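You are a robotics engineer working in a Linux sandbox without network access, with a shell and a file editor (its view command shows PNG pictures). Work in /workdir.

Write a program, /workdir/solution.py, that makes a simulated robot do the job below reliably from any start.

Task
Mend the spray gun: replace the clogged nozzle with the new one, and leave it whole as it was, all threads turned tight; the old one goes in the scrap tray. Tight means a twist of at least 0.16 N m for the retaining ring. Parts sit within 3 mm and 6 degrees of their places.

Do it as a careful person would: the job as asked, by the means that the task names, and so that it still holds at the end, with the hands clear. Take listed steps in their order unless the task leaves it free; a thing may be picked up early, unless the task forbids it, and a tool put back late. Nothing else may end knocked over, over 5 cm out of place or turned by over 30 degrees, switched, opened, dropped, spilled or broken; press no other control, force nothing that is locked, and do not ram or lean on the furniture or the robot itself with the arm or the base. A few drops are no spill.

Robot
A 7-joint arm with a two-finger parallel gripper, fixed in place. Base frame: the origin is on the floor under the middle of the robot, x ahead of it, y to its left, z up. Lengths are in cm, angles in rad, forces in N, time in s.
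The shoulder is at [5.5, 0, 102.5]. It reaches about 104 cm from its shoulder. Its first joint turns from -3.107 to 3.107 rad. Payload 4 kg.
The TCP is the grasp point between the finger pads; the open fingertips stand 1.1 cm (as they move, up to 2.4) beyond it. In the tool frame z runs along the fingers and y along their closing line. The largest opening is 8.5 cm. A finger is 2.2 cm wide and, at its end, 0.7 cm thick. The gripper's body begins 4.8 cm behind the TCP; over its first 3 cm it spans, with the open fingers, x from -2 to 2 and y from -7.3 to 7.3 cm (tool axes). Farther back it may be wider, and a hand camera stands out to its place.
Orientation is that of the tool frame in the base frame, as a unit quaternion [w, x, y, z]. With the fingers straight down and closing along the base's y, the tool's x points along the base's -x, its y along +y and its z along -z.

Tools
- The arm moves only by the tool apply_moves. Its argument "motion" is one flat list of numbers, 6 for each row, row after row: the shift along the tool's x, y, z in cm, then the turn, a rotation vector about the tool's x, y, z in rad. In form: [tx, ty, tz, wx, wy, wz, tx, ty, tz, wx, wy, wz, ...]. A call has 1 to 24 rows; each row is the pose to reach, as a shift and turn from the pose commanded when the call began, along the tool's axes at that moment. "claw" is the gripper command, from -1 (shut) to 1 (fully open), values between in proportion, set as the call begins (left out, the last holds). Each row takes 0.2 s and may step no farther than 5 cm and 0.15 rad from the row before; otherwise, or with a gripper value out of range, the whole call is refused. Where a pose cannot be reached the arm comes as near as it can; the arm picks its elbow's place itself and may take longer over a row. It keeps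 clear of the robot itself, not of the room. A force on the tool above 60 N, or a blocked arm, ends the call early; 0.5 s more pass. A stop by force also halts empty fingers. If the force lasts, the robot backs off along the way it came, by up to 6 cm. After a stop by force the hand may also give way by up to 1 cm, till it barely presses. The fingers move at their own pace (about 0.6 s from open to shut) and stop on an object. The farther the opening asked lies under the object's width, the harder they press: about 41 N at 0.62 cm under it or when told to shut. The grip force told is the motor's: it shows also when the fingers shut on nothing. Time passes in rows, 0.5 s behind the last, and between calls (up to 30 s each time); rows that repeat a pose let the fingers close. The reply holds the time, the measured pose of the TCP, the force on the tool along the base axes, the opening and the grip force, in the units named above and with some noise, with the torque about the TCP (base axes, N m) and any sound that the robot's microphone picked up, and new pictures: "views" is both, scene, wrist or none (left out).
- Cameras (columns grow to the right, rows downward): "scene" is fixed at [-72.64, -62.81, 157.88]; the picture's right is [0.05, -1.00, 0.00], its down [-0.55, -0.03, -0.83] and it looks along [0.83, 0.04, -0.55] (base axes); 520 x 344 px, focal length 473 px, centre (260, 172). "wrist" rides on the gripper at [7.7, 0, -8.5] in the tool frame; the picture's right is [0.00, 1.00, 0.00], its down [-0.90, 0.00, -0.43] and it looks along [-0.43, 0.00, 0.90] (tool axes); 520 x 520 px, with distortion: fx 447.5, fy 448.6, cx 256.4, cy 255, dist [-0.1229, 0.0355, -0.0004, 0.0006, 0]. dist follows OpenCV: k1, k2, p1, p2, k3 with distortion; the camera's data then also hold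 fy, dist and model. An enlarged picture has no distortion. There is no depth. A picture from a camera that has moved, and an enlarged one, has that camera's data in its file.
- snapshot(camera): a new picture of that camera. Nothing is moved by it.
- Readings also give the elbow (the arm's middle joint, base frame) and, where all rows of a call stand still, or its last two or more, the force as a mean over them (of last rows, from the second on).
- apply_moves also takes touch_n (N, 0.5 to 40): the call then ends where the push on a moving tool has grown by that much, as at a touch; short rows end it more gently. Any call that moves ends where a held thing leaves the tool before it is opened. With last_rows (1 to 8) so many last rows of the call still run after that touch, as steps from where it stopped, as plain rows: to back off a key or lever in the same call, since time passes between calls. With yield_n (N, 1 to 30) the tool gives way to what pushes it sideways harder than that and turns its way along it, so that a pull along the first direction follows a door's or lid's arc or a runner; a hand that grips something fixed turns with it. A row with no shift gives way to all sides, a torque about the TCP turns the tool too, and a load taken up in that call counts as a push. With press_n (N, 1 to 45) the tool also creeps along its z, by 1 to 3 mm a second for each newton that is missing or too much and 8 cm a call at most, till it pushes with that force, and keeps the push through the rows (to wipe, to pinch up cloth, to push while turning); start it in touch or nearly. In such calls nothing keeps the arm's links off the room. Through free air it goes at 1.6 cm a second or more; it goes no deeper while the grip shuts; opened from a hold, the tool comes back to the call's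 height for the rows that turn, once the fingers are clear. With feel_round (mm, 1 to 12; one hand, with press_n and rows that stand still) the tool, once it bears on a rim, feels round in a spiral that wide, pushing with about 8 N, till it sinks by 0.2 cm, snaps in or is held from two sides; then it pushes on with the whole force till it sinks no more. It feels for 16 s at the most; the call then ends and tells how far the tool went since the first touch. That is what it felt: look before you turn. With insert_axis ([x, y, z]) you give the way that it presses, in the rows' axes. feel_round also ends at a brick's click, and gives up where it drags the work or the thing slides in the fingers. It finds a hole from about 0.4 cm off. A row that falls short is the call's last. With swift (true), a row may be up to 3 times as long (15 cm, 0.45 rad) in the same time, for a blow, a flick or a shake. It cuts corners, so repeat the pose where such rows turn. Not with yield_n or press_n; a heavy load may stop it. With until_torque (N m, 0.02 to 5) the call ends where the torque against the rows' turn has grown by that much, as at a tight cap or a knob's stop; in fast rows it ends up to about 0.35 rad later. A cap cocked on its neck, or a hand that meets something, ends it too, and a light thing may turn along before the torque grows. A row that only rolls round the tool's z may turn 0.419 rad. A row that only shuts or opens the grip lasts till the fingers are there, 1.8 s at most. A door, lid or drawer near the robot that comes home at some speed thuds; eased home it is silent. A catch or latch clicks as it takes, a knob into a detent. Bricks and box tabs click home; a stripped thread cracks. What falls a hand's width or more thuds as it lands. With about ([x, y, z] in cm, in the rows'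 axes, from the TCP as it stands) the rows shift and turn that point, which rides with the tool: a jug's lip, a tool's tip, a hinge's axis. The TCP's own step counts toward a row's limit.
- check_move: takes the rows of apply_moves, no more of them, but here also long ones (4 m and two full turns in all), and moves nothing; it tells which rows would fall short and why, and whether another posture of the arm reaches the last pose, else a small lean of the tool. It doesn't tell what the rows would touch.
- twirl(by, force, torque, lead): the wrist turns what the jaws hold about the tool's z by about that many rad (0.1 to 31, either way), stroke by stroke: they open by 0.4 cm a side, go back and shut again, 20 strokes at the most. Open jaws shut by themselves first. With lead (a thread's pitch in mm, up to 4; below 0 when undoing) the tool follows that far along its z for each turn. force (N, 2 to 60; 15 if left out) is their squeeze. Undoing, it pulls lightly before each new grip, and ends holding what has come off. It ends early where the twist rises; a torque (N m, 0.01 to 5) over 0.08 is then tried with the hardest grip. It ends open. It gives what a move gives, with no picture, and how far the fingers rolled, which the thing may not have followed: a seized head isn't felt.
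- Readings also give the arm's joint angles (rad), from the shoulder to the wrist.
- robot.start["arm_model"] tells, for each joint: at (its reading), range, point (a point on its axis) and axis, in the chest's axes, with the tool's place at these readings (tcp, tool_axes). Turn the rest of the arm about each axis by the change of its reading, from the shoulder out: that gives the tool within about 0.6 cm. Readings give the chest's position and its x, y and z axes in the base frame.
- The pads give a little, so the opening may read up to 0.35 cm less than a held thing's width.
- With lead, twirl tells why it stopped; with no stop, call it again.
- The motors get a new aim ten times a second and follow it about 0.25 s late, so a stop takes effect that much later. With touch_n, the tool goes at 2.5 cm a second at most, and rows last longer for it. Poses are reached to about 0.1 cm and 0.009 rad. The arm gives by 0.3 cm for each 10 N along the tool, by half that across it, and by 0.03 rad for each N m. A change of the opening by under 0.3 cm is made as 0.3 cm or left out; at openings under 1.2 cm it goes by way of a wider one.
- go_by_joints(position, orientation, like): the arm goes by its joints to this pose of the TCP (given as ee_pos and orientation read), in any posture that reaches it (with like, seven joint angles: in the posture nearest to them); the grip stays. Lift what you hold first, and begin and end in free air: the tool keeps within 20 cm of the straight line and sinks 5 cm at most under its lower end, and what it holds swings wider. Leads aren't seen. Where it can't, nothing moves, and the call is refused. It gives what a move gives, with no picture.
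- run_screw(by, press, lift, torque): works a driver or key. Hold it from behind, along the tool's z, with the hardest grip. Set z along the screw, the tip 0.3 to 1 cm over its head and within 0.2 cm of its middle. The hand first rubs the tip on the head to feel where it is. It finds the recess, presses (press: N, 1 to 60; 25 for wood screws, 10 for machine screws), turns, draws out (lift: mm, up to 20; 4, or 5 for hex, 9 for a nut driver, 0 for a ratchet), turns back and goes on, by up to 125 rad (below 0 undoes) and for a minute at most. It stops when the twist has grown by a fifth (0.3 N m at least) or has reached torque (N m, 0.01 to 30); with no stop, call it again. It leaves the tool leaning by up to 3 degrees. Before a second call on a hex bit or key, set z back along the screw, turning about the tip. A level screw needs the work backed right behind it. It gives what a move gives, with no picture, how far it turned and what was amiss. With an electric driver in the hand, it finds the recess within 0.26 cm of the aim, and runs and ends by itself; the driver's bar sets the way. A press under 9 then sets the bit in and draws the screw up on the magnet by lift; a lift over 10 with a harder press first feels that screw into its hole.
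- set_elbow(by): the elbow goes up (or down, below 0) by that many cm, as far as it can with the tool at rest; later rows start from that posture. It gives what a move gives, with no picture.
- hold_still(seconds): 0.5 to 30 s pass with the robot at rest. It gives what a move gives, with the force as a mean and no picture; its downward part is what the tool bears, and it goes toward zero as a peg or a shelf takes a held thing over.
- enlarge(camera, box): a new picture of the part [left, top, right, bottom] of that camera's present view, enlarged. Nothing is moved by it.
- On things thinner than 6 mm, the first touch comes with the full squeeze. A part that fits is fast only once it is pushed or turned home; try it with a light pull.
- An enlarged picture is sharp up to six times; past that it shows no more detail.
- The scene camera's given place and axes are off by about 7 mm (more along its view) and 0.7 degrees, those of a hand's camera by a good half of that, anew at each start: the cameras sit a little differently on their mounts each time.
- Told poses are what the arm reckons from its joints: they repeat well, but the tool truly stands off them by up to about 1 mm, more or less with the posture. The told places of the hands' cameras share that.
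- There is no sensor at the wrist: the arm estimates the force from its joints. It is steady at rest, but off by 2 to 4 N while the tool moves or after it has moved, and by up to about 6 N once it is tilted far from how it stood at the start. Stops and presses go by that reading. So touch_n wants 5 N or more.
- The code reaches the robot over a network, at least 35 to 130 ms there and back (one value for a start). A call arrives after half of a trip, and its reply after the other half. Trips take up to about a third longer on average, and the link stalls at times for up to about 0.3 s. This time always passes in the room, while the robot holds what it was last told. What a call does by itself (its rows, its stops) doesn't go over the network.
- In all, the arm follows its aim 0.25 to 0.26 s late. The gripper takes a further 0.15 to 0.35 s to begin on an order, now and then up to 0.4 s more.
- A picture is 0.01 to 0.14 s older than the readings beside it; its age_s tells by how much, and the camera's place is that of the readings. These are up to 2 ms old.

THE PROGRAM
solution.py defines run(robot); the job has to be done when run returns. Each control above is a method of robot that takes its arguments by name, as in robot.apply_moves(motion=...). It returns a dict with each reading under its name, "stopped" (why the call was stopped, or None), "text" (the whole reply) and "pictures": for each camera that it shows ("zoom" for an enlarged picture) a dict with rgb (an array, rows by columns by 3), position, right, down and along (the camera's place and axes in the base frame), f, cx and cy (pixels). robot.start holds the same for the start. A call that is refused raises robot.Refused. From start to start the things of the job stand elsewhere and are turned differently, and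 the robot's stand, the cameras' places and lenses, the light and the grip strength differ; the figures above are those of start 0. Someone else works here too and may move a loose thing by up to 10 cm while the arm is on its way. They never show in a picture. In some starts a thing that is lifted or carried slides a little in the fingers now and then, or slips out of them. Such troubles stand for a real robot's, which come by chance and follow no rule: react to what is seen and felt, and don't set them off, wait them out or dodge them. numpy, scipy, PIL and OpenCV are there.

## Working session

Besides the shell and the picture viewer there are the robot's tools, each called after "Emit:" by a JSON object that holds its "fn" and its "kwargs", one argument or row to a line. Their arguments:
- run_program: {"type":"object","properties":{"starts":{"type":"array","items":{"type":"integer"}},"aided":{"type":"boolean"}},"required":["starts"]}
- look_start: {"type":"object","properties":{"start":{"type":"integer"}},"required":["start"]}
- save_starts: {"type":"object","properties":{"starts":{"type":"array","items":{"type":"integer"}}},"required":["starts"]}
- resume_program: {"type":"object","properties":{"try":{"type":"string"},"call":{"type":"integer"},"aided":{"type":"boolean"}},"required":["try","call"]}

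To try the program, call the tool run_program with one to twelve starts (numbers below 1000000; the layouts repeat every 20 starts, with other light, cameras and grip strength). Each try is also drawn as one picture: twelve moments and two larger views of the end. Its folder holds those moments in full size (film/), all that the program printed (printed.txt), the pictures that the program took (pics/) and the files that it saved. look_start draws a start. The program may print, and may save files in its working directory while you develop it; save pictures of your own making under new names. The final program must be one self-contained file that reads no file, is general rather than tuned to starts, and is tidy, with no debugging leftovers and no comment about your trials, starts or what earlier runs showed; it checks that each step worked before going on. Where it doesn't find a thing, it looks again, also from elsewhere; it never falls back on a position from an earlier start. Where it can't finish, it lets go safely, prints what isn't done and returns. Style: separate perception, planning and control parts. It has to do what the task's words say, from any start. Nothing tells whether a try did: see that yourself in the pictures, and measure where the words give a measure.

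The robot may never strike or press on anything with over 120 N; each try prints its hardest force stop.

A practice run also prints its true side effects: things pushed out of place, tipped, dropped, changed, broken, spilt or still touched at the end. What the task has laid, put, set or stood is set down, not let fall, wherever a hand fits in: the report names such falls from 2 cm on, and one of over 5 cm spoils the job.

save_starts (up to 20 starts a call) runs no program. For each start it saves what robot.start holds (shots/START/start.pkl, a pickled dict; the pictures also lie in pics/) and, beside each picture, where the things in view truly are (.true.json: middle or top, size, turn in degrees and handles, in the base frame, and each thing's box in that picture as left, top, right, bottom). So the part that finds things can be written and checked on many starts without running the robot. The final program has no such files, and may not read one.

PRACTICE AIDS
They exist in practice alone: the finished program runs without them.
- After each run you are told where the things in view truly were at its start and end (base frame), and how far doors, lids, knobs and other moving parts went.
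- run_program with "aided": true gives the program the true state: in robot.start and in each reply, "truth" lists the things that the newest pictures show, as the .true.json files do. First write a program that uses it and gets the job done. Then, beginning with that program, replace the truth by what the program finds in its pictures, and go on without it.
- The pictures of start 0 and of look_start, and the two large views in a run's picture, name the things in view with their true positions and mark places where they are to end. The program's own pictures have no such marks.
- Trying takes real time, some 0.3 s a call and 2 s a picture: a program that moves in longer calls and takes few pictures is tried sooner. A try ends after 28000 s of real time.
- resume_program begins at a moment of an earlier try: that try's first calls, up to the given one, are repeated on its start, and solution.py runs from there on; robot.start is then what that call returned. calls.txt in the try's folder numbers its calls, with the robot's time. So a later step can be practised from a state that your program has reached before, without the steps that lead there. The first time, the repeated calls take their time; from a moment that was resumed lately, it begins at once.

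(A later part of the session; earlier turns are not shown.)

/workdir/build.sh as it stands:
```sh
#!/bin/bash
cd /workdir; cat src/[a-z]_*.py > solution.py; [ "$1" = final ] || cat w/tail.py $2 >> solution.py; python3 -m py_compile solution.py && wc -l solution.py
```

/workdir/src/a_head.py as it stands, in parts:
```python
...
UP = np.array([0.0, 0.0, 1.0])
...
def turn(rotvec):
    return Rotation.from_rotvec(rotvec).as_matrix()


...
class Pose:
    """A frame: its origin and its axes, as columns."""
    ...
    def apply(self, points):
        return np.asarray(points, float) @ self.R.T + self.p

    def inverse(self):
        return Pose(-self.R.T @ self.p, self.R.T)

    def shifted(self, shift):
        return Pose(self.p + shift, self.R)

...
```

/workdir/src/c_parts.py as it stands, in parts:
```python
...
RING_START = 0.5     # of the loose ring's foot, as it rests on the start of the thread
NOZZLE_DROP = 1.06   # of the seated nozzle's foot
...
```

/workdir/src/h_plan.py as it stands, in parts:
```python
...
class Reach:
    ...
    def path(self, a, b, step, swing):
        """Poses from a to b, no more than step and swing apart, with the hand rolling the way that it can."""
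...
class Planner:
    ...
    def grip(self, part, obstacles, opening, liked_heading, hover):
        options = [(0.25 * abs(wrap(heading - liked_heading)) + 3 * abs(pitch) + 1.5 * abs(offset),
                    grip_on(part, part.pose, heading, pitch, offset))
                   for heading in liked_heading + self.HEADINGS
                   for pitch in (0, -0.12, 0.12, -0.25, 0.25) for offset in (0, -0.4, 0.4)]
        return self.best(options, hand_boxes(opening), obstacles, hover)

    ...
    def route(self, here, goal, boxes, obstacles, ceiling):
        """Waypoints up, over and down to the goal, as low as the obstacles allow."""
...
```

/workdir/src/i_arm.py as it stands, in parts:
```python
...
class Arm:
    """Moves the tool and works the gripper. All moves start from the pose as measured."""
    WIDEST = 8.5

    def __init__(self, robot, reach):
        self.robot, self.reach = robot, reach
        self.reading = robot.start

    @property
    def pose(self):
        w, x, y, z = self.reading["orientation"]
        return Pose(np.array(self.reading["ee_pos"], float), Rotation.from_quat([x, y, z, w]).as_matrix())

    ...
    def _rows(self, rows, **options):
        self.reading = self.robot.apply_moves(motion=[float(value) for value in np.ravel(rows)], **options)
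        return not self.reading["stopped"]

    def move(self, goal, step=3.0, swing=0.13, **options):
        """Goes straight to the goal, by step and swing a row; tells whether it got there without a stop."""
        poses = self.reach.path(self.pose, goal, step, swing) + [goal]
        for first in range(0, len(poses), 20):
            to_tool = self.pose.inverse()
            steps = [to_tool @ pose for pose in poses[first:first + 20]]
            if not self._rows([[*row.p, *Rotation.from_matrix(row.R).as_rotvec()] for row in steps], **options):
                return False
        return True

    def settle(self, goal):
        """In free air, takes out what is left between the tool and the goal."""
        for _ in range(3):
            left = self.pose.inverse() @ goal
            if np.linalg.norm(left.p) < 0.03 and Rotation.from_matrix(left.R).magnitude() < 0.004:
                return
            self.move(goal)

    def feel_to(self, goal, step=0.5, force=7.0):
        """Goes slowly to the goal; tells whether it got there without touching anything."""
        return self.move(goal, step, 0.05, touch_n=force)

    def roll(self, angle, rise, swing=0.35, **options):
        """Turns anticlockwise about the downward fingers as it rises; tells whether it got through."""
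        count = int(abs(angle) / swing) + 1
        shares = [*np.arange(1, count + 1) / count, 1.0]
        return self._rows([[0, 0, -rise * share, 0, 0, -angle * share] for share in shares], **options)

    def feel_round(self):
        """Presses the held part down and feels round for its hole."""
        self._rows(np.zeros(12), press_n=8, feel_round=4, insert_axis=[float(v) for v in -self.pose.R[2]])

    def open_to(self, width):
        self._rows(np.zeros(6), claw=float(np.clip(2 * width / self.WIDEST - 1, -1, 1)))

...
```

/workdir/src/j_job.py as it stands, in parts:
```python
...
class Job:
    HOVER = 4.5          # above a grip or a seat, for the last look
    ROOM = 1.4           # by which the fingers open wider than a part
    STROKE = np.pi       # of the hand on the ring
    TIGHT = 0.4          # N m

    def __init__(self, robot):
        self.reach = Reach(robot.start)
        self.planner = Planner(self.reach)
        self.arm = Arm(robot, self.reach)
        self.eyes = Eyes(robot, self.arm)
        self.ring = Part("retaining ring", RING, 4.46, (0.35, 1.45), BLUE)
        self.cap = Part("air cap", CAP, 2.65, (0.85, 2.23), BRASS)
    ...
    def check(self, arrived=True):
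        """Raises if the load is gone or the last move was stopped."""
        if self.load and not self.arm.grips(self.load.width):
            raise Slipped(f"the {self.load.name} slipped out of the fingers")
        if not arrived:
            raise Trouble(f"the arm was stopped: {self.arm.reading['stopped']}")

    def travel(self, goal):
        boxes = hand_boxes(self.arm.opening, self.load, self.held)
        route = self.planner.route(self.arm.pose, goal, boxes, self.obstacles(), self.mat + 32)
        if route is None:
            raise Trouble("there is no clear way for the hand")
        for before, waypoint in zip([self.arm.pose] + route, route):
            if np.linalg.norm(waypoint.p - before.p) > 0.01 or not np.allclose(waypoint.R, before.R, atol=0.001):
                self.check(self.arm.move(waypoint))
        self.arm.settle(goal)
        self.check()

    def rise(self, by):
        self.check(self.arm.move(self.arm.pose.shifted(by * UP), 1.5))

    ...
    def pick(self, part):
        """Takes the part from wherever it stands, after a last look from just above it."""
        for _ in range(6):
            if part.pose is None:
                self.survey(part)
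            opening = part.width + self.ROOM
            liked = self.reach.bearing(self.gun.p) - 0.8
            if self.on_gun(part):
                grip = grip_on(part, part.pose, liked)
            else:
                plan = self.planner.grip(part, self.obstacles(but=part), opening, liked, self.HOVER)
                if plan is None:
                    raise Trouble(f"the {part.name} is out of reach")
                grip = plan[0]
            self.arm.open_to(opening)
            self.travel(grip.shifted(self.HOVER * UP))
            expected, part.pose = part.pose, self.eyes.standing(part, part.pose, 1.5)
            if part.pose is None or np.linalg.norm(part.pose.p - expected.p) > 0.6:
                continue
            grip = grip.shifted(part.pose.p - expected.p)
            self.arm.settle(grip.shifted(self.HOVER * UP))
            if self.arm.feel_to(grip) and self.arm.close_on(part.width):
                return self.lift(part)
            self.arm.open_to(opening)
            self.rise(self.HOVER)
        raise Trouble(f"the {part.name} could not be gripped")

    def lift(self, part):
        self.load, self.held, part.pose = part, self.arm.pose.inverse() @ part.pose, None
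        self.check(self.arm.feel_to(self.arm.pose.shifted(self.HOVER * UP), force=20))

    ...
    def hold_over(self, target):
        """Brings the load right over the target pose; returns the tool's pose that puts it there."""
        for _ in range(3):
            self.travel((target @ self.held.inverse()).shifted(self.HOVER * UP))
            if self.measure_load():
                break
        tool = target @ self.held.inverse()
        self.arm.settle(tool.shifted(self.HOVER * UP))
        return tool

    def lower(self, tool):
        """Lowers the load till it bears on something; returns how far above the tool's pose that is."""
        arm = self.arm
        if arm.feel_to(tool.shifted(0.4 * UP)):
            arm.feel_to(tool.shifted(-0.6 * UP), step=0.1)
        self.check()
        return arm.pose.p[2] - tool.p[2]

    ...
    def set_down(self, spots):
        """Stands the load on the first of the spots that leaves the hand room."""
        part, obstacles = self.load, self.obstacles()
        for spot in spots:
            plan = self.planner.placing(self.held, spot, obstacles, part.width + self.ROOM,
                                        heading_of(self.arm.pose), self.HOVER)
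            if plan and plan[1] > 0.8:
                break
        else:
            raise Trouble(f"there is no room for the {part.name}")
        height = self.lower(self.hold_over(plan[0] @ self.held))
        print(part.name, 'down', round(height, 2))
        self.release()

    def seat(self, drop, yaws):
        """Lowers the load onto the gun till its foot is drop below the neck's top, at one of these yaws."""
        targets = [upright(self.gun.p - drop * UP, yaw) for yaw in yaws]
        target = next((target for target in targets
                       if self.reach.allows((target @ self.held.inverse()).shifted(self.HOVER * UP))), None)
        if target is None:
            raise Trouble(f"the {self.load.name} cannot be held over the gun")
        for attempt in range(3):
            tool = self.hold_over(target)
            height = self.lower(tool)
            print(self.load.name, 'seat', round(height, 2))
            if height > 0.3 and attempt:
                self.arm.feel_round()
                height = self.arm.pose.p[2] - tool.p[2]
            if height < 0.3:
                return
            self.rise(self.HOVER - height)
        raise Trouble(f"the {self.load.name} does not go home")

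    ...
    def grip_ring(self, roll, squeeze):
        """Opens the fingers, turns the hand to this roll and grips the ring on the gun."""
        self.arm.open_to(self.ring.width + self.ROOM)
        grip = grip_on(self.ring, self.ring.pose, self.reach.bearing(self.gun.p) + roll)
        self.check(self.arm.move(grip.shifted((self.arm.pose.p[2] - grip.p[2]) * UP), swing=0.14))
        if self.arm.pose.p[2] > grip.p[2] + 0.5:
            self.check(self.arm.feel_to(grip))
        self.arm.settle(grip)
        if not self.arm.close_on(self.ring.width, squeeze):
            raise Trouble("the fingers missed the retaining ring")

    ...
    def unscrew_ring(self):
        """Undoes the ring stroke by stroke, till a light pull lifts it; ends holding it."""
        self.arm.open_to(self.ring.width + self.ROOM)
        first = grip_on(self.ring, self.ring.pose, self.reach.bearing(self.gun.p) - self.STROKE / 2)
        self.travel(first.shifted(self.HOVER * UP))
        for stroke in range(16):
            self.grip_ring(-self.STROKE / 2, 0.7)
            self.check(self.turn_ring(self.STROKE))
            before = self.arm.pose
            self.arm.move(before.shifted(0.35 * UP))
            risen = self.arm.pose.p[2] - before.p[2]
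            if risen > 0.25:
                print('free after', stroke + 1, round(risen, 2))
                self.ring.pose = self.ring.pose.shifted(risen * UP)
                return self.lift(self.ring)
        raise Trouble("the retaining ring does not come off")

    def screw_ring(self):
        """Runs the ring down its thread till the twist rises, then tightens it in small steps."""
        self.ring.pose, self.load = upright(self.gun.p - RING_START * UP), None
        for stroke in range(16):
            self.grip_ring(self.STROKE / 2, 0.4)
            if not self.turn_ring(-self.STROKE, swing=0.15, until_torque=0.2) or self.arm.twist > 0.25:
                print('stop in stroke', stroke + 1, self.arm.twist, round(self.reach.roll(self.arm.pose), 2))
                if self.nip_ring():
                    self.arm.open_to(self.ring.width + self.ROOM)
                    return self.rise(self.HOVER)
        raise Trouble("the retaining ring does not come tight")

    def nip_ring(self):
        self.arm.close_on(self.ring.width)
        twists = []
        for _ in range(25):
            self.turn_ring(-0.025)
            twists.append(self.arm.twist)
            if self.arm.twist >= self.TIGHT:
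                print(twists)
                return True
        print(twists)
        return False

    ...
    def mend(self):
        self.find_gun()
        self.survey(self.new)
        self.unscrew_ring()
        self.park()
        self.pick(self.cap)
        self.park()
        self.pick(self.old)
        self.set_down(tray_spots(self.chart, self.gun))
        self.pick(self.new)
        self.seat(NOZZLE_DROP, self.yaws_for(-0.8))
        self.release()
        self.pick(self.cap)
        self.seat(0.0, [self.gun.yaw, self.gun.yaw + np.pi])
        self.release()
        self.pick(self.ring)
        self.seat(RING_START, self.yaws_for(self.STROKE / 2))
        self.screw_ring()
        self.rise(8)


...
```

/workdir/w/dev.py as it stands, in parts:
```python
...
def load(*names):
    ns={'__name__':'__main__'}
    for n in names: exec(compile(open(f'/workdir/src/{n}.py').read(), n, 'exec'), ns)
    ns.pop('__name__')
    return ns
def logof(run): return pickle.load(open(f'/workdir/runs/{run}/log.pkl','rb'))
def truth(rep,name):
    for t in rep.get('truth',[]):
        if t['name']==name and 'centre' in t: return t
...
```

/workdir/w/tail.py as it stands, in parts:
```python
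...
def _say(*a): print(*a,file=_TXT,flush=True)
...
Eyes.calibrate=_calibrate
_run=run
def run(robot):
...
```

```bash
cd /workdir; grep -E "FIT|HELD|GUN" runs/012_start1/trace.txt | cut -c1-150; grep -v truth runs/012_start1/trace.txt | tail -26 | cut -c1-220
```

```text
     FIT ['HEAD'] 0.73 p=[22.31, -54.61, 81.09] axis=[0.001, 0.0, 1.0] yaw=44.7
     FIT ['HEAD'] 0.73 p=[23.74, -54.75, 81.97] axis=[-0.002, 0.001, 1.0] yaw=44.3
     FIT ['HEAD'] 0.74 p=[23.52, -54.63, 81.88] axis=[-0.001, 0.004, 1.0] yaw=44.3
     FIT ['HEAD'] 0.74 p=[23.28, -54.39, 81.9] axis=[-0.002, 0.0, 1.0] yaw=45.2
     FIT ['HEAD'] 0.73 p=[23.67, -54.74, 82.03] axis=[-0.003, 0.003, 1.0] yaw=45.8
     FIT ['HEAD'] 0.72 p=[23.39, -54.75, 81.9] axis=[0.001, 0.002, 1.0] yaw=44.9
     FIT ['HEAD'] 0.71 p=[23.33, -54.81, 81.91] axis=[0.0, 0.0, 1.0] yaw=45.9
     FIT ['HEAD'] 0.67 p=[23.15, -54.74, 81.93] axis=[0.0, 0.001, 1.0] yaw=45.9
     GUN p=[23.3, -54.58, 82.5] axis=[0.001, 0.001, 1.0] yaw=45.1 mount [ 0.17  0.29 -0.49]
     FIT ['NOZZLE'] 0.87 p=[18.36, -46.3, 73.89] axis=[-0.002, 0.002, 1.0] yaw=0.0
     FIT ['RING'] 0.82 p=[29.35, -43.54, 78.37] axis=[-0.004, -0.003, 1.0] yaw=-10.3
     HELD retaining ring p=[0.1, 0.02, 2.57] axis=[-0.007, 0.008, -1.0] yaw=17.1 change [0.04, -0.03, 0.07] 0.5 -0.0
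     FIT ['CAP'] 0.89 p=[23.31, -54.6, 82.5] axis=[0.004, 0.004, 1.0] yaw=44.9
     FIT ['CAP'] 0.89 p=[11.39, -52.67, 78.4] axis=[0.013, 0.016, 1.0] yaw=20.3
     HELD air cap p=[0.03, -0.07, 3.2] axis=[-0.02, -0.003, -1.0] yaw=-163.2 change [-0.04, -0.09, 0.02] 0.9 0.1
     FIT ['NOZZLE'] 0.81 p=[23.36, -54.62, 81.4] axis=[0.002, 0.003, 1.0] yaw=-0.0
     FIT ['NOZZLE'] 0.77 p=[12.32, -66.51, 78.85] axis=[-0.003, -0.0, 1.0] yaw=-70.0
     HELD clogged nozzle p=[-0.1, -0.06, 3.77] axis=[0.0, -0.008, -1.0] yaw=-118.4 change [-0.06, 0.0, -0.06] 0.3 0.0
     FIT ['NOZZLE'] 0.83 p=[18.26, -46.24, 73.9] axis=[0.001, 0.003, 1.0] yaw=0.0
     FIT ['NOZZLE'] 0.81 p=[23.34, -54.54, 86.09] axis=[0.017, -0.005, 1.0] yaw=-30.4
     HELD new nozzle p=[-0.01, -0.07, 3.73] axis=[0.005, -0.02, -1.0] yaw=-87.9 change [-0.04, -0.06, -0.07] 0.9 0.0
     FIT ['CAP'] 0.87 p=[11.28, -52.59, 73.9] axis=[0.006, 0.002, 1.0] yaw=20.7
     FIT ['CAP'] 0.84 p=[23.37, -54.68, 86.94] axis=[0.007, 0.013, 1.0] yaw=44.5
     HELD air cap p=[-0.02, -0.09, 3.22] axis=[-0.015, 0.001, -1.0] yaw=-168.1 change [0.07, -0.11, 0.01] 0.7 -0.7
     FIT ['RING'] 0.74 p=[29.26, -43.62, 73.91] axis=[0.013, -0.001, 1.0] yaw=-10.0
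     FIT ['RING'] 0.78 p=[23.33, -54.61, 86.58] axis=[-0.009, 0.001, 1.0] yaw=175.8
     HELD retaining ring p=[0.05, 0.05, 2.51] axis=[-0.008, 0.003, -1.0] yaw=-158.2 change [0.05, 0.04, -0.05] 0.5 0.0
305 t=486.1 screw_ring/grip_ring apply_moves 2  [23.31, -54.57, 84.29] [1.4, 0.7, -0.7] -0.03 5.92 0.0  
306 t=487.6 screw_ring/grip_ring apply_moves 1 {'claw': -0.04} [23.31, -54.5, 84.28] [1.6, 3.6, 0.5] -0.03 4.36 18.2  
307 t=492.6 screw_ring/turn_ring apply_moves 22 {'until_torque': 0.2} [23.22, -54.53, 84.22] [0.4, 1.5, -0.5] -0.05 4.36 17.1  
308 t=493.8 screw_ring/grip_ring apply_moves 1 {'claw': 0.38} [23.26, -54.64, 84.2] [1.4, -2.0, -1.3] -0.09 5.92 0.2  
309 t=498.4 screw_ring/grip_ring apply_moves 20  [23.37, -54.52, 84.23] [1.2, -1.6, 0.0] 0.0 5.92 0.1  
310 t=499.8 screw_ring/grip_ring apply_moves 4  [23.22, -54.57, 84.14] [1.7, 1.2, 0.8] 0.03 5.92 0.0  
311 t=500.8 screw_ring/grip_ring apply_moves 2  [23.33, -54.63, 84.22] [0.9, 0.0, -0.2] 0.02 5.92 0.2  
312 t=501.8 screw_ring/grip_ring apply_moves 2  [23.28, -54.54, 84.12] [2.1, 1.3, -0.5] -0.01 5.92 0.1  
313 t=502.8 screw_ring/grip_ring apply_moves 2  [23.28, -54.57, 84.16] [1.6, 1.6, 0.9] 0.0 5.92 0.0  
314 t=504.0 screw_ring/grip_ring apply_moves 1 {'claw': -0.04} [23.28, -54.53, 84.17] [0.2, 3.1, 0.4] 0.01 4.36 17.9  
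315 t=509.9 screw_ring/turn_ring apply_moves 22 {'until_torque': 0.2} [23.25, -54.55, 84.11] [0.8, 0.9, -0.4] -0.07 4.36 18.2 stopped in row 20: the torque grew by the amount asked; the commanded pose is now the measured
316 t=511.1 screw_ring/nip_ring apply_moves 1 {'claw': -0.12} [23.25, -54.55, 84.11] [0.8, 0.2, -0.3] 0.11 4.36 29.1  
317 t=512.2 screw_ring/nip_ring/turn_ring apply_moves 2  [23.25, -54.55, 84.11] [1.3, 0.2, -0.5] 0.31 4.36 28.7  
318 t=513.2 screw_ring/nip_ring/turn_ring apply_moves 2  [23.25, -54.55, 84.11] [1.9, 0.2, -0.2] 0.28 4.36 28.5  
319 t=514.2 screw_ring/nip_ring/turn_ring apply_moves 2  [23.25, -54.55, 84.11] [0.8, 0.2, 0.2] 0.32 4.36 28.1  
320 t=515.2 screw_ring/nip_ring/turn_ring apply_moves 2  [23.25, -54.54, 84.11] [1.1, -1.4, 0.4] 0.32 4.36 28.9  
321 t=516.2 screw_ring/nip_ring/turn_ring apply_moves 2  [23.25, -54.54, 84.11] [1.8, -0.3, 0.1] 0.32 4.36 29.1  
322 t=517.2 screw_ring/nip_ring/turn_ring apply_moves 2  [23.24, -54.54, 84.11] [1.7, 0.0, 0.5] 0.36 4.36 28.8  
323 t=518.2 screw_ring/nip_ring/turn_ring apply_moves 2  [23.24, -54.54, 84.11] [1.5, 0.2, -0.1] 0.33 4.36 28.2  
324 t=519.2 screw_ring/nip_ring/turn_ring apply_moves 2  [23.24, -54.54, 84.11] [1.2, -1.1, -0.3] 0.35 4.36 29.0  
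325 t=520.2 screw_ring/nip_ring/turn_ring apply_moves 2  [23.24, -54.54, 84.11] [0.5, -1.3, 0.1] 0.29 4.36 28.8  
326 t=521.2 screw_ring/nip_ring/turn_ring apply_moves 2  [23.24, -54.54, 84.11] [1.7, -0.8, 1.1] 0.33 4.36 28.6  
327 t=522.2 screw_ring/nip_ring/turn_ring apply_moves 2  [23.25, -54.54, 84.11] [1.2, 0.0, 1.4] 0.61 4.36 28.5  
328 t=523.4 screw_ring apply_moves 1 {'claw': 0.38} [23.25, -54.54, 84.11] [2.0, 0.9, 1.0] 0.04 5.87 0.0  
329 t=525.0 screw_ring/rise apply_moves 5  [23.25, -54.5, 88.62] [1.8, 0.7, -1.4] -0.06 5.87 0.1  
330 t=527.0 rise apply_moves 7  [23.27, -54.57, 96.62] [1.4, -1.1, 0.2] -0.12 5.87 0.1  
```

View /workdir/runs/012_start1/film.png

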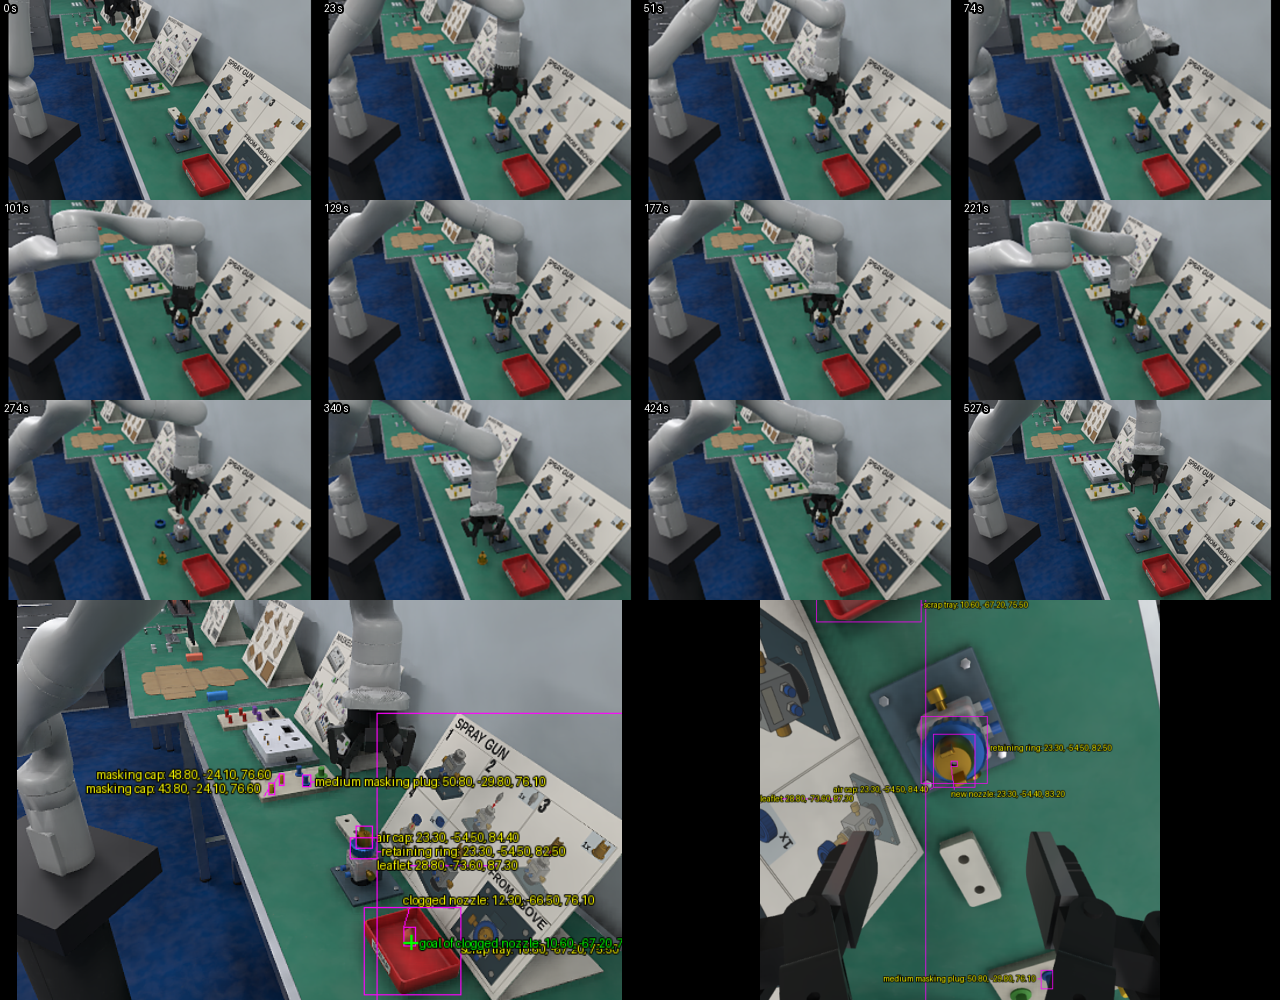

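```bash
cd /workdir; python3 - <<'E'
import sys; sys.path.insert(0,'w')
from dev import *
from scipy.spatial.transform import Rotation as R
L=[x for x in logof('012_start1') if x[0]!='fit']
def head(r):
    q=r['orientation']; M=R.from_quat([q[1],q[2],q[3],q[0]]).as_matrix(); return np.degrees(np.arctan2(M[0,1],-M[1,1]))
for i,(n,k,r) in enumerate(L):
    if 'turn_ring' in k.get('tag','') or i>325:
        t=truth(r,'retaining ring'); c=truth(r,'air cap')
        print(i,round(head(r),1),r['moment'][2],t and (t['centre'],t['yaw']),c and c['yaw'], r['joint angles'][2], r['elbow'])
E
```

```text
73 18.1 -0.01 ([23.3, -54.5, 82.5], 45.0) -135.0 -1.325 [-3.21, -37.9, 118.3]
79 17.5 0.0 ([23.3, -54.5, 82.6], -134.0) -135.0 -1.344 [-3.31, -38.0, 117.89]
88 18.1 -0.1 ([23.3, -54.5, 82.7], 46.0) -135.0 -1.367 [-3.5, -38.08, 117.5]
97 17.7 -0.09 ([23.3, -54.5, 82.8], -134.0) -135.0 -1.374 [-3.51, -38.19, 117.3]
106 17.6 -0.05 ([23.3, -54.5, 82.8], 45.0) -135.0 -1.391 [-3.59, -38.3, 116.99]
115 17.8 -0.05 ([23.3, -54.5, 82.9], -135.0) -135.0 -1.412 [-3.58, -38.52, 116.51]
124 17.1 0.0 ([23.4, -54.5, 83.0], 42.0) -135.0 -1.419 [-3.79, -38.49, 116.5]
275 -162.6 0.08 ([23.3, -54.5, 82.8], 37.0) -135.0 -0.976 [0.31, -35.22, 124.8]
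283 -162.8 0.07 ([23.3, -54.5, 82.8], -145.0) -135.0 -0.984 [0.2, -35.3, 124.71]
291 -162.6 0.12 ([23.3, -54.5, 82.7], 34.0) -135.0 -0.984 [0.2, -35.31, 124.6]
299 -162.3 0.01 ([23.3, -54.5, 82.6], -147.0) -135.0 -0.991 [0.12, -35.41, 124.4]
307 -162.4 -0.05 ([23.3, -54.5, 82.5], 33.0) -135.0 -1.0 [-0.09, -35.49, 124.3]
315 -143.6 -0.07 ([23.3, -54.5, 82.5], -128.0) -135.0 -1.052 [-0.7, -35.9, 123.41]
317 -144.3 0.31 ([23.3, -54.5, 82.5], -129.0) -135.0 -1.049 [-0.6, -35.91, 123.41]
318 -145.9 0.28 ([23.3, -54.5, 82.5], -131.0) -135.0 -1.042 [-0.51, -35.81, 123.59]
319 -146.9 0.32 ([23.3, -54.5, 82.5], -132.0) -135.0 -1.037 [-0.51, -35.81, 123.59]
320 -148.6 0.32 ([23.3, -54.5, 82.5], -133.0) -135.0 -1.03 [-0.4, -35.7, 123.82]
321 -150.0 0.32 ([23.3, -54.5, 82.5], -135.0) -135.0 -1.025 [-0.31, -35.7, 123.9]
322 -151.5 0.36 ([23.3, -54.5, 82.5], -136.0) -135.0 -1.037 [-0.5, -35.8, 123.59]
323 -152.8 0.33 ([23.3, -54.5, 82.5], -137.0) -135.0 -1.031 [-0.39, -35.7, 123.72]
324 -154.2 0.35 ([23.3, -54.5, 82.5], -139.0) -135.0 -1.025 [-0.41, -35.71, 123.81]
325 -155.8 0.29 ([23.3, -54.5, 82.5], -140.0) -135.0 -1.019 [-0.29, -35.71, 123.9]
326 -157.0 0.33 ([23.3, -54.5, 82.5], -142.0) -135.0 -1.012 [-0.21, -35.6, 124.01]
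327 -157.9 0.61 ([23.3, -54.5, 82.5], -143.0) -135.0 -1.009 [-0.22, -35.58, 124.1]
328 -158.9 0.04 ([23.3, -54.5, 82.5], -142.0) -135.0 -1.005 [-0.11, -35.49, 124.21]
329 -158.9 -0.06 ([23.3, -54.5, 82.5], -142.0) -135.0 -1.038 [-0.0, -34.3, 126.09]
330 -158.9 -0.12 ([23.3, -54.5, 82.5], -142.0) -135.0 -1.065 [1.0, -32.4, 128.89]
```

```bash
cd /workdir; python3 - <<'E'
import sys; sys.path.insert(0,'w')
from dev import *
from scipy.spatial.transform import Rotation as R
L=[x for x in logof('012_start1') if x[0]!='fit' and 'ee_pos' in x[2]]
def P(r):
    q=r['orientation']; return np.array(r['ee_pos']),R.from_quat([q[1],q[2],q[3],q[0]])
out=[]
for (n0,k0,r0),(n,k,r) in zip(L,L[1:]):
    if n!='apply_moves' or 'claw' in k or r['stopped']: continue
    m=np.array(k['motion']).reshape(-1,6); p0,R0=P(r0); p1,R1=P(r)
    want=p0+R0.apply(m[-1,:3]); wR=R0*R.from_rotvec(m[-1,3:])
    out.append((k['tag'][-22:],len(m),np.round(R0.apply(m[-1,:3]),2).tolist(),np.round(p1-want,2).tolist(),np.round((R1*wR.inv()).as_rotvec()*1000).tolist()))
for o in out[3:30]+out[100:125]: print(*o)
E
```

```text
find_gun/travel 2 [-0.02, 0.0, -0.0] [0.03, -0.01, 0.01] [4.0, 2.0, -2.0]
find_gun/travel 2 [-0.03, 0.01, -0.01] [0.03, -0.01, 0.0] [4.0, 2.0, -2.0]
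find_gun/travel 8 [3.71, -2.47, -5.72] [-0.07, 0.05, -0.06] [-7.0, 0.0, 3.0]
find_gun/travel 2 [0.07, -0.05, 0.06] [0.05, 0.01, 0.08] [5.0, -4.0, -5.0]
find_gun/travel 2 [-0.05, -0.01, -0.08] [-0.02, -0.03, -0.05] [1.0, 4.0, 5.0]
find_gun/travel 2 [0.02, 0.03, 0.05] [0.05, -0.02, 0.07] [-2.0, -3.0, 1.0]
find_gun/travel 15 [-0.05, 0.02, -4.07] [-0.02, 0.05, -0.05] [-0.0, 2.0, -3.0]
find_gun/travel 2 [0.02, -0.05, 0.05] [-0.01, -0.02, 0.04] [-0.0, 2.0, -5.0]
find_gun/travel 2 [0.01, 0.02, -0.04] [0.03, 0.01, -0.04] [3.0, -5.0, 3.0]
find_gun/travel 2 [-0.03, -0.01, 0.04] [-0.02, -0.03, 0.01] [-3.0, 5.0, 5.0]
find_gun/travel 16 [-1.61, 2.35, -1.66] [-0.01, 0.04, 0.07] [1.0, -3.0, -4.0]
find_gun/travel 2 [0.01, -0.04, -0.07] [0.04, -0.02, -0.05] [1.0, -3.0, -4.0]
find_gun/travel 2 [-0.04, 0.02, 0.05] [-0.0, -0.03, 0.02] [-3.0, 7.0, 6.0]
find_gun/travel 2 [0.0, 0.03, -0.02] [0.03, 0.02, 0.02] [1.0, -3.0, -2.0]
find_gun/travel 15 [1.6, -2.34, -0.37] [-0.03, 0.02, -0.07] [1.0, -2.0, -1.0]
find_gun/travel 2 [0.03, -0.02, 0.07] [-0.02, 0.03, 0.03] [-2.0, -1.0, -1.0]
find_gun/travel 2 [0.02, -0.03, -0.03] [0.02, -0.03, 0.01] [1.0, -2.0, -1.0]
find_gun/travel 2 [-0.02, 0.03, -0.01] [-0.01, 0.02, 0.01] [-2.0, -1.0, -1.0]
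find_gun/travel 15 [-2.08, 1.17, 1.07] [-0.03, -0.04, -0.02] [4.0, 4.0, 3.0]
find_gun/travel 2 [0.03, 0.04, 0.02] [0.07, 0.0, 0.04] [-4.0, 2.0, 4.0]
find_gun/travel 2 [-0.07, -0.0, -0.04] [-0.04, -0.01, -0.05] [5.0, -1.0, -1.0]
find_gun/travel 2 [0.04, 0.01, 0.05] [-0.04, -0.01, -0.03] [5.0, -1.0, -1.0]
find_gun/travel 6 [2.13, -1.18, -1.05] [0.06, -0.02, 0.02] [-4.0, -1.0, -3.0]
find_gun/travel 2 [-0.06, 0.02, -0.02] [0.05, -0.01, 0.01] [-4.0, -1.0, 5.0]
find_gun/travel 2 [-0.05, 0.01, -0.01] [-0.09, 0.01, 0.03] [5.0, 3.0, -3.0]
find_gun/travel 2 [0.09, -0.01, -0.03] [0.01, 0.07, -0.04] [-4.0, -1.0, 5.0]
survey/travel 20 [5.93, 10.29, 10.96] [0.08, 0.04, -0.01] [-2.0, 0.0, -4.0]
_down/hold_over/travel 2 [0.08, 0.04, -0.05] [0.01, 0.03, 0.04] [-4.0, -0.0, -4.0]
ark/set_down/hold_over 2 [-0.04, -0.04, 0.03] [-0.01, 0.01, -0.05] [-1.0, 3.0, 6.0]
ark/set_down/hold_over 2 [0.01, -0.01, 0.05] [0.04, 0.05, -0.01] [1.0, -3.0, -0.0]
ark/set_down/hold_over 2 [-0.04, -0.05, 0.01] [-0.0, -0.11, -0.02] [1.0, -3.0, -0.0]
park/set_down/lower 10 [0.0, 0.11, -4.08] [-0.04, 0.07, 0.04] [1.0, -3.0, -0.0]
/set_down/release/rise 5 [0.0, 0.0, 4.5] [-0.03, 0.04, 0.01] [0.0, 0.0, -0.0]
pick/travel 18 [-5.86, -11.1, 17.19] [-0.02, -0.14, 0.01] [5.0, -4.0, 0.0]
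pick/travel 4 [0.02, 0.14, -8.01] [-0.04, 0.02, -0.09] [-0.0, 4.0, 0.0]
pick/travel 2 [0.04, -0.02, 0.09] [0.06, 0.03, -0.0] [-2.0, 3.0, 0.0]
pick/travel 2 [-0.06, -0.03, 0.0] [-0.03, 0.01, -0.03] [0.0, -4.0, 0.0]
pick/travel 2 [0.03, -0.01, 0.03] [0.02, -0.08, 0.09] [0.0, -4.0, 0.0]
pick 2 [-0.01, 0.06, -0.09] [-0.03, 0.04, 0.01] [-0.0, 4.0, 0.0]
pick 2 [0.03, -0.04, -0.01] [-0.03, 0.04, 0.0] [-0.0, 4.0, 0.0]
pick 2 [0.03, -0.04, -0.0] [0.0, -0.04, -0.04] [0.0, -4.0, 0.0]
pick 10 [-0.0, 0.04, -4.46] [0.05, 0.05, -0.05] [2.0, -3.0, 0.0]
pick/lift 11 [0.0, 0.0, 4.5] [0.02, -0.1, -0.01] [0.0, 0.0, 0.0]
_down/hold_over/travel 2 [0.0, -0.0, 2.0] [0.05, 0.06, 0.03] [0.0, 0.0, 0.0]
_down/hold_over/travel 6 [-12.07, 2.04, -8.62] [-0.05, 0.02, 0.09] [-0.0, 4.0, 3.0]
_down/hold_over/travel 2 [0.05, -0.02, -2.09] [0.03, -0.01, -0.03] [2.0, -4.0, -5.0]
_down/hold_over/travel 2 [-0.03, 0.01, 0.03] [-0.03, -0.06, 0.03] [-1.0, 6.0, 3.0]
_down/hold_over/travel 2 [0.03, 0.06, -0.03] [-0.01, 0.03, -0.04] [4.0, -3.0, -5.0]
_down/hold_over/travel 2 [0.01, -0.03, 0.04] [0.01, -0.02, 0.03] [-7.0, -0.0, 3.0]
ark/set_down/hold_over 2 [-0.13, 0.04, -0.0] [-0.01, 0.04, -0.03] [1.0, -0.0, -2.0]
ark/set_down/hold_over 2 [0.01, -0.04, 0.03] [0.03, 0.05, -0.03] [1.0, -0.0, 0.0]
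ark/set_down/hold_over 2 [-0.03, -0.05, 0.03] [-0.03, -0.1, 0.03] [1.0, -0.0, 0.0]
```

```bash
cd /workdir; python3 - <<'E'
import sys; sys.path.insert(0,'w')
from dev import *
from scipy.spatial.transform import Rotation as R
L=[x for x in logof('012_start1') if x[0]!='fit' and 'ee_pos' in x[2]]
def P(r):
    q=r['orientation']; return np.array(r['ee_pos']),R.from_quat([q[1],q[2],q[3],q[0]])
out=[]; p,Q=P(L[0][2])
for (n0,k0,r0),(n,k,r) in zip(L,L[1:]):
    if n!='apply_moves': continue
    m=np.array(k['motion']).reshape(-1,6); p1,R1=P(r)
    if r['stopped']: p,Q=p1,R1; out.append(('stop',)); continue
    d=Q.apply(m[-1,:3]); p=p+d; Q=Q*R.from_rotvec(m[-1,3:])
    out.append((k['tag'][-14:],len(m),np.round(d,2).tolist(),np.round(p1-p,2).tolist(),np.round((R1*Q.inv()).as_rotvec()*1000).astype(int).tolist(), np.round((np.array(r['joint angles'])-r0['joint angles'])*1000).astype(int).tolist() if len(m)==2 else ''))
for o in out[3:24]+out[108:135]: print(*o)
E
```

```text
ind_gun/travel 2 [0.03, -0.05, 0.09] [-0.01, 0.0, -0.04] [-3, -2, 4] [-4, -3, -1, 5, -7, -10, 6]
ind_gun/travel 2 [-0.02, 0.0, -0.0] [0.02, -0.01, -0.03] [1, 0, 2] [6, 3, 3, -11, 7, 12, -11]
ind_gun/travel 2 [-0.03, 0.01, -0.01] [0.05, -0.02, -0.02] [4, 2, 0] [0, 0, 0, 0, 0, 0, 2]
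ind_gun/travel 8 [3.72, -2.49, -5.7] [-0.03, 0.05, -0.1] [-3, 2, 3] 
ind_gun/travel 2 [0.07, -0.05, 0.06] [0.02, 0.06, -0.02] [2, -2, -2] [-3, 9, 0, -21, -7, 23, -5]
ind_gun/travel 2 [-0.05, -0.01, -0.08] [0.0, 0.02, -0.07] [3, 3, 3] [3, 1, 2, 4, 7, -5, 5]
ind_gun/travel 2 [0.02, 0.03, 0.05] [0.05, 0.0, -0.0] [0, 0, 4] [-2, -5, -2, 5, -5, -7, -2]
ind_gun/travel 15 [-0.05, 0.02, -4.07] [0.04, 0.05, -0.05] [0, 1, 1] 
ind_gun/travel 2 [0.02, -0.05, 0.05] [0.03, 0.02, -0.01] [-1, 3, -4] [0, 1, 0, -5, 0, 2, 0]
ind_gun/travel 2 [0.01, 0.02, -0.04] [0.06, 0.03, -0.05] [3, -2, -1] [-5, 2, -5, 2, -4, 0, 10]
ind_gun/travel 2 [-0.03, -0.01, 0.04] [0.04, -0.0, -0.04] [-1, 3, 5] [5, -2, 5, 0, 7, 0, -5]
ind_gun/travel 16 [-1.59, 2.35, -1.66] [0.01, 0.03, 0.03] [0, 0, 1] 
ind_gun/travel 2 [0.01, -0.04, -0.07] [0.05, 0.02, -0.03] [1, -3, -3] [2, 5, 0, -1, 0, -2, 0]
ind_gun/travel 2 [-0.04, 0.02, 0.05] [0.04, -0.01, -0.01] [-2, 4, 3] [5, -3, 5, -2, 9, 2, 2]
ind_gun/travel 2 [0.0, 0.03, -0.02] [0.07, 0.02, 0.01] [-1, 1, 1] [-5, 0, -5, 2, -9, -2, -2]
ind_gun/travel 15 [1.6, -2.34, -0.37] [0.04, 0.04, -0.06] [0, -1, -1] 
ind_gun/travel 2 [0.03, -0.02, 0.07] [0.02, 0.06, -0.03] [-2, -2, -2] [0, -2, 0, -2, 2, 3, 0]
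ind_gun/travel 2 [0.02, -0.03, -0.03] [0.04, 0.03, -0.02] [-1, -4, -4] [0, 3, 0, -4, 0, 2, 0]
ind_gun/travel 2 [-0.02, 0.03, -0.01] [0.03, 0.05, -0.01] [-3, -5, -5] [0, -1, 0, 4, 0, -2, 0]
ind_gun/travel 15 [-2.08, 1.15, 1.08] [0.0, 0.02, -0.04] [1, 0, -2] 
ind_gun/travel 2 [0.03, 0.04, 0.02] [0.07, 0.02, 0.0] [-3, 1, 2] [4, -5, -2, 10, -5, -10, 7]
ring/grip_ring 1 [0.0, 0.0, 0.0] [0.08, 0.05, -0.05] [-1, 5, -1] 
ring/turn_ring 10 [0.0, -0.0, 0.07] [0.03, 0.04, -0.08] [-5, 0, -1] 
unscrew_ring 2 [-0.0, -0.0, 0.35] [0.01, 0.02, -0.0] [-5, 0, -1] [0, -7, -2, -4, -5, 5, 2]
crew_ring/lift 11 [-0.0, -0.02, 4.5] [0.06, 0.01, -0.01] [-5, 0, -1] 
ld_over/travel 4 [-0.0, -0.03, 6.0] [0.07, 0.09, -0.0] [3, 1, 1] 
ld_over/travel 7 [5.97, 10.95, -12.65] [0.04, 0.08, -0.03] [-1, 1, 4] 
ld_over/travel 2 [0.01, 0.05, -1.95] [0.09, 0.12, 0.0] [-3, 1, 0] [5, 21, 31, 17, 24, -35, -23]
ld_over/travel 2 [-0.05, -0.04, -0.04] [0.09, 0.03, -0.06] [2, 5, 5] [2, 5, 2, -14, -5, 7, 20]
ld_over/travel 2 [0.01, 0.09, 0.06] [0.01, -0.02, -0.02] [1, -4, 1] [-11, -3, -5, 14, 3, -12, -13]
ld_over/travel 2 [0.08, 0.04, -0.05] [0.02, 0.01, 0.02] [-4, -4, -4] [9, -2, 5, 0, 2, 3, -7]
down/hold_over 2 [-0.04, -0.04, 0.03] [0.01, 0.02, -0.04] [-5, -1, 2] [5, -3, 4, 0, 2, 4, 6]
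down/hold_over 2 [0.01, -0.01, 0.05] [0.05, 0.07, -0.05] [-4, -3, 2] [-3, 1, -2, 0, -4, -2, -4]
down/hold_over 2 [-0.04, -0.05, 0.01] [0.05, -0.04, -0.08] [-3, -6, 1] [-2, 0, 0, -3, 0, 0, 4]
set_down/lower 10 [-0.02, 0.12, -4.07] [0.03, 0.02, -0.04] [-2, -8, 1] 
stop
t_down/release 1 [0.0, 0.0, 0.0] [0.0, 0.0, 0.01] [0, 0, 0] 
n/release/rise 5 [0.0, 0.0, 4.5] [-0.03, 0.04, 0.02] [0, 0, 0] 
pick 1 [0.0, 0.0, 0.0] [-0.02, 0.05, 0.02] [0, 0, 0] 
pick/travel 18 [-5.86, -11.1, 17.19] [-0.04, -0.09, 0.03] [5, -4, 0] 
pick/travel 4 [-0.02, 0.1, -8.01] [-0.04, -0.02, -0.07] [4, 0, 0] 
pick/travel 2 [0.04, -0.02, 0.09] [0.02, 0.01, -0.07] [2, 4, 1] [2, -2, 0, 0, -2, 0, 0]
pick/travel 2 [-0.06, -0.03, 0.0] [-0.01, 0.02, -0.1] [3, -1, 1] [-7, 2, -4, -2, -5, -2, 7]
pick/travel 2 [0.03, -0.01, 0.03] [0.01, -0.05, -0.02] [3, -5, 1] [1, 0, 0, -7, 0, 4, 1]
pick 2 [-0.01, 0.06, -0.09] [-0.02, -0.01, -0.0] [3, -1, 1] [4, -2, 6, 9, 3, -4, -7]
pick 2 [0.03, -0.04, -0.01] [-0.04, 0.03, -0.0] [2, 4, 2] [0, 0, 0, 0, 0, 0, 0]
pick 2 [0.03, -0.04, -0.0] [-0.04, -0.01, -0.04] [3, -1, 2] [-4, 3, -4, -7, -3, 2, 7]
pick 10 [-0.0, 0.03, -4.46] [0.01, 0.06, -0.09] [5, -4, 2] 
```

```bash
cd /workdir; python3 - <<'E'
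s=open('src/i_arm.py').read()
s=s.replace('''"""Moves the tool and works the gripper. All moves start from the pose as measured."""''','''"""Moves the tool and works the gripper. pose is the tool's pose as measured, aim as commanded."""''')
s=s.replace('''        self.reading = robot.start

''','''        self.reading = robot.start
        self.aim = self.pose

''')
s=s.replace('''        return not self.reading["stopped"]
''','''        stopped = self.reading["stopped"]
        self.aim = self.pose if stopped else self.aim @ Pose(np.array(rows[-1][:3]), turn(rows[-1][3:]))
        return not stopped
''')
s=s.replace("self.reach.path(self.pose, goal, step, swing) + [goal]","self.reach.path(self.aim, goal, step, swing) + [goal]")
s=s.replace("to_tool = self.pose.inverse()","to_tool = self.aim.inverse()")
a=s.index("    def settle"); b=s.index("    def feel_to")
s=s[:a]+'''    def settle(self, within):
        """In free air, nudges the tool till it stands within that distance of its aim, and about true to it."""
        goal = self.aim
        for _ in range(4):
            left = goal.inverse() @ self.pose
            slant = Rotation.from_matrix(left.R).as_rotvec()
            if np.linalg.norm(left.p * [1, 1, 0.5]) < within and np.linalg.norm(slant) < 0.012:
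                return
            share = 1.0 if np.linalg.norm(left.p) > 0.2 else 0.6
            self.aim = goal @ Pose(share * left.p, turn(slant * (np.linalg.norm(slant) > 0.008)))
            self.move(goal)

'''+s[b:]
s=s.replace("self._rows(np.zeros(12), press_n=8, feel_round=4, insert_axis=[float(v) for v in -self.pose.R[2]])","self._rows(np.zeros((2, 6)), press_n=8, feel_round=4, insert_axis=[float(v) for v in -self.pose.R[2]])\n        self.aim = self.pose")
s=s.replace("self._rows(np.zeros(6), claw","self._rows(np.zeros((1, 6)), claw")
open('src/i_arm.py','w').write(s)
s=open('src/j_job.py').read()
s=s.replace("self.planner.route(self.arm.pose,","self.planner.route(self.arm.aim,").replace("zip([self.arm.pose] + route","zip([self.arm.aim] + route")
s=s.replace("        self.arm.settle(goal)\n","        self.arm.settle(0.2)\n")
s=s.replace("self.arm.move(self.arm.pose.shifted(by * UP), 1.5)","self.arm.move(self.arm.aim.shifted(by * UP), 1.5)")
s=s.replace("            self.arm.settle(grip.shifted(self.HOVER * UP))\n","            self.arm.move(grip.shifted(self.HOVER * UP))\n            self.arm.settle(0.1)\n")
s=s.replace("self.arm.feel_to(self.arm.pose.shifted(self.HOVER * UP), force=20)","self.arm.feel_to(self.arm.aim.shifted(self.HOVER * UP), force=20)")
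s=s.replace("        self.arm.settle(tool.shifted(self.HOVER * UP))\n","        self.check(self.arm.move(tool.shifted(self.HOVER * UP)))\n")
s=s.replace('''    def lower(self, tool):
        """Lowers the load till it bears on something; returns how far above the tool's pose that is."""
        arm = self.arm
        if arm.feel_to(tool.shifted(0.4 * UP)):
            arm.feel_to(tool.shifted(-0.6 * UP), step=0.1)
''','''    def lower(self, tool, entry=None):
        """Lowers the load till it bears on something; returns how far above the tool's pose that is.

        entry is the height at which the load has to be lined up closely.
        """
        arm = self.arm
        free = entry is None or arm.feel_to(tool.shifted(entry * UP))
        if free and entry:
            arm.settle(0.06)
        if free and arm.feel_to(tool.shifted(0.4 * UP), step=0.3):
            arm.feel_to(tool.shifted(-0.6 * UP), step=0.1)
''')
s=s.replace("def seat(self, drop, yaws):","def seat(self, drop, entry, yaws):").replace("height = self.lower(tool)\n","height = self.lower(tool, entry)\n")
s=s.replace("self.seat(NOZZLE_DROP, self","self.seat(NOZZLE_DROP, 1.5, self").replace("self.seat(0.0, [","self.seat(0.0, 2.9, [").replace("self.seat(RING_START, self","self.seat(RING_START, 3.3, self")
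s=s.replace('''        self.check(self.arm.move(grip.shifted((self.arm.pose.p[2] - grip.p[2]) * UP), swing=0.14))
        if self.arm.pose.p[2] > grip.p[2] + 0.5:
            self.check(self.arm.feel_to(grip))
        self.arm.settle(grip)
''','''        self.check(self.arm.move(grip) if self.arm.aim.p[2] < grip.p[2] + 1.0 else self.arm.feel_to(grip))
        self.arm.settle(0.1)
''')
s=s.replace("self.arm.move(before.shifted(0.35 * UP))","self.arm.move(self.arm.aim.shifted(0.35 * UP))")
s=s.replace("        print(part.name, 'down', round(height, 2))\n","").replace("            print(self.load.name, 'seat', round(height, 2))\n","")
s=s.replace("                print('free after', stroke + 1, round(risen, 2))\n","").replace("                print('stop in stroke', stroke + 1, self.arm.twist, round(self.reach.roll(self.arm.pose), 2))\n","")
s=s.replace("        twists = []\n","").replace("            twists.append(self.arm.twist)\n","").replace("                print(twists)\n","").replace("        print(twists)\n","")
s=s.replace("TIGHT = 0.4 ","TIGHT = 0.5 ")
open('src/j_job.py','w').write(s)
s=open('w/tail.py').read()
s=s.replace("_run=run","""_lo=Job.lower
def _lower(self,*a,**k):
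    h=_lo(self,*a,**k); _say('     LOWER',self.load.name,round(h,2)); return h
Job.lower=_lower
_run=run""")
open('w/tail.py','w').write(s)
E
./build.sh
```

```text
1288 solution.py
```

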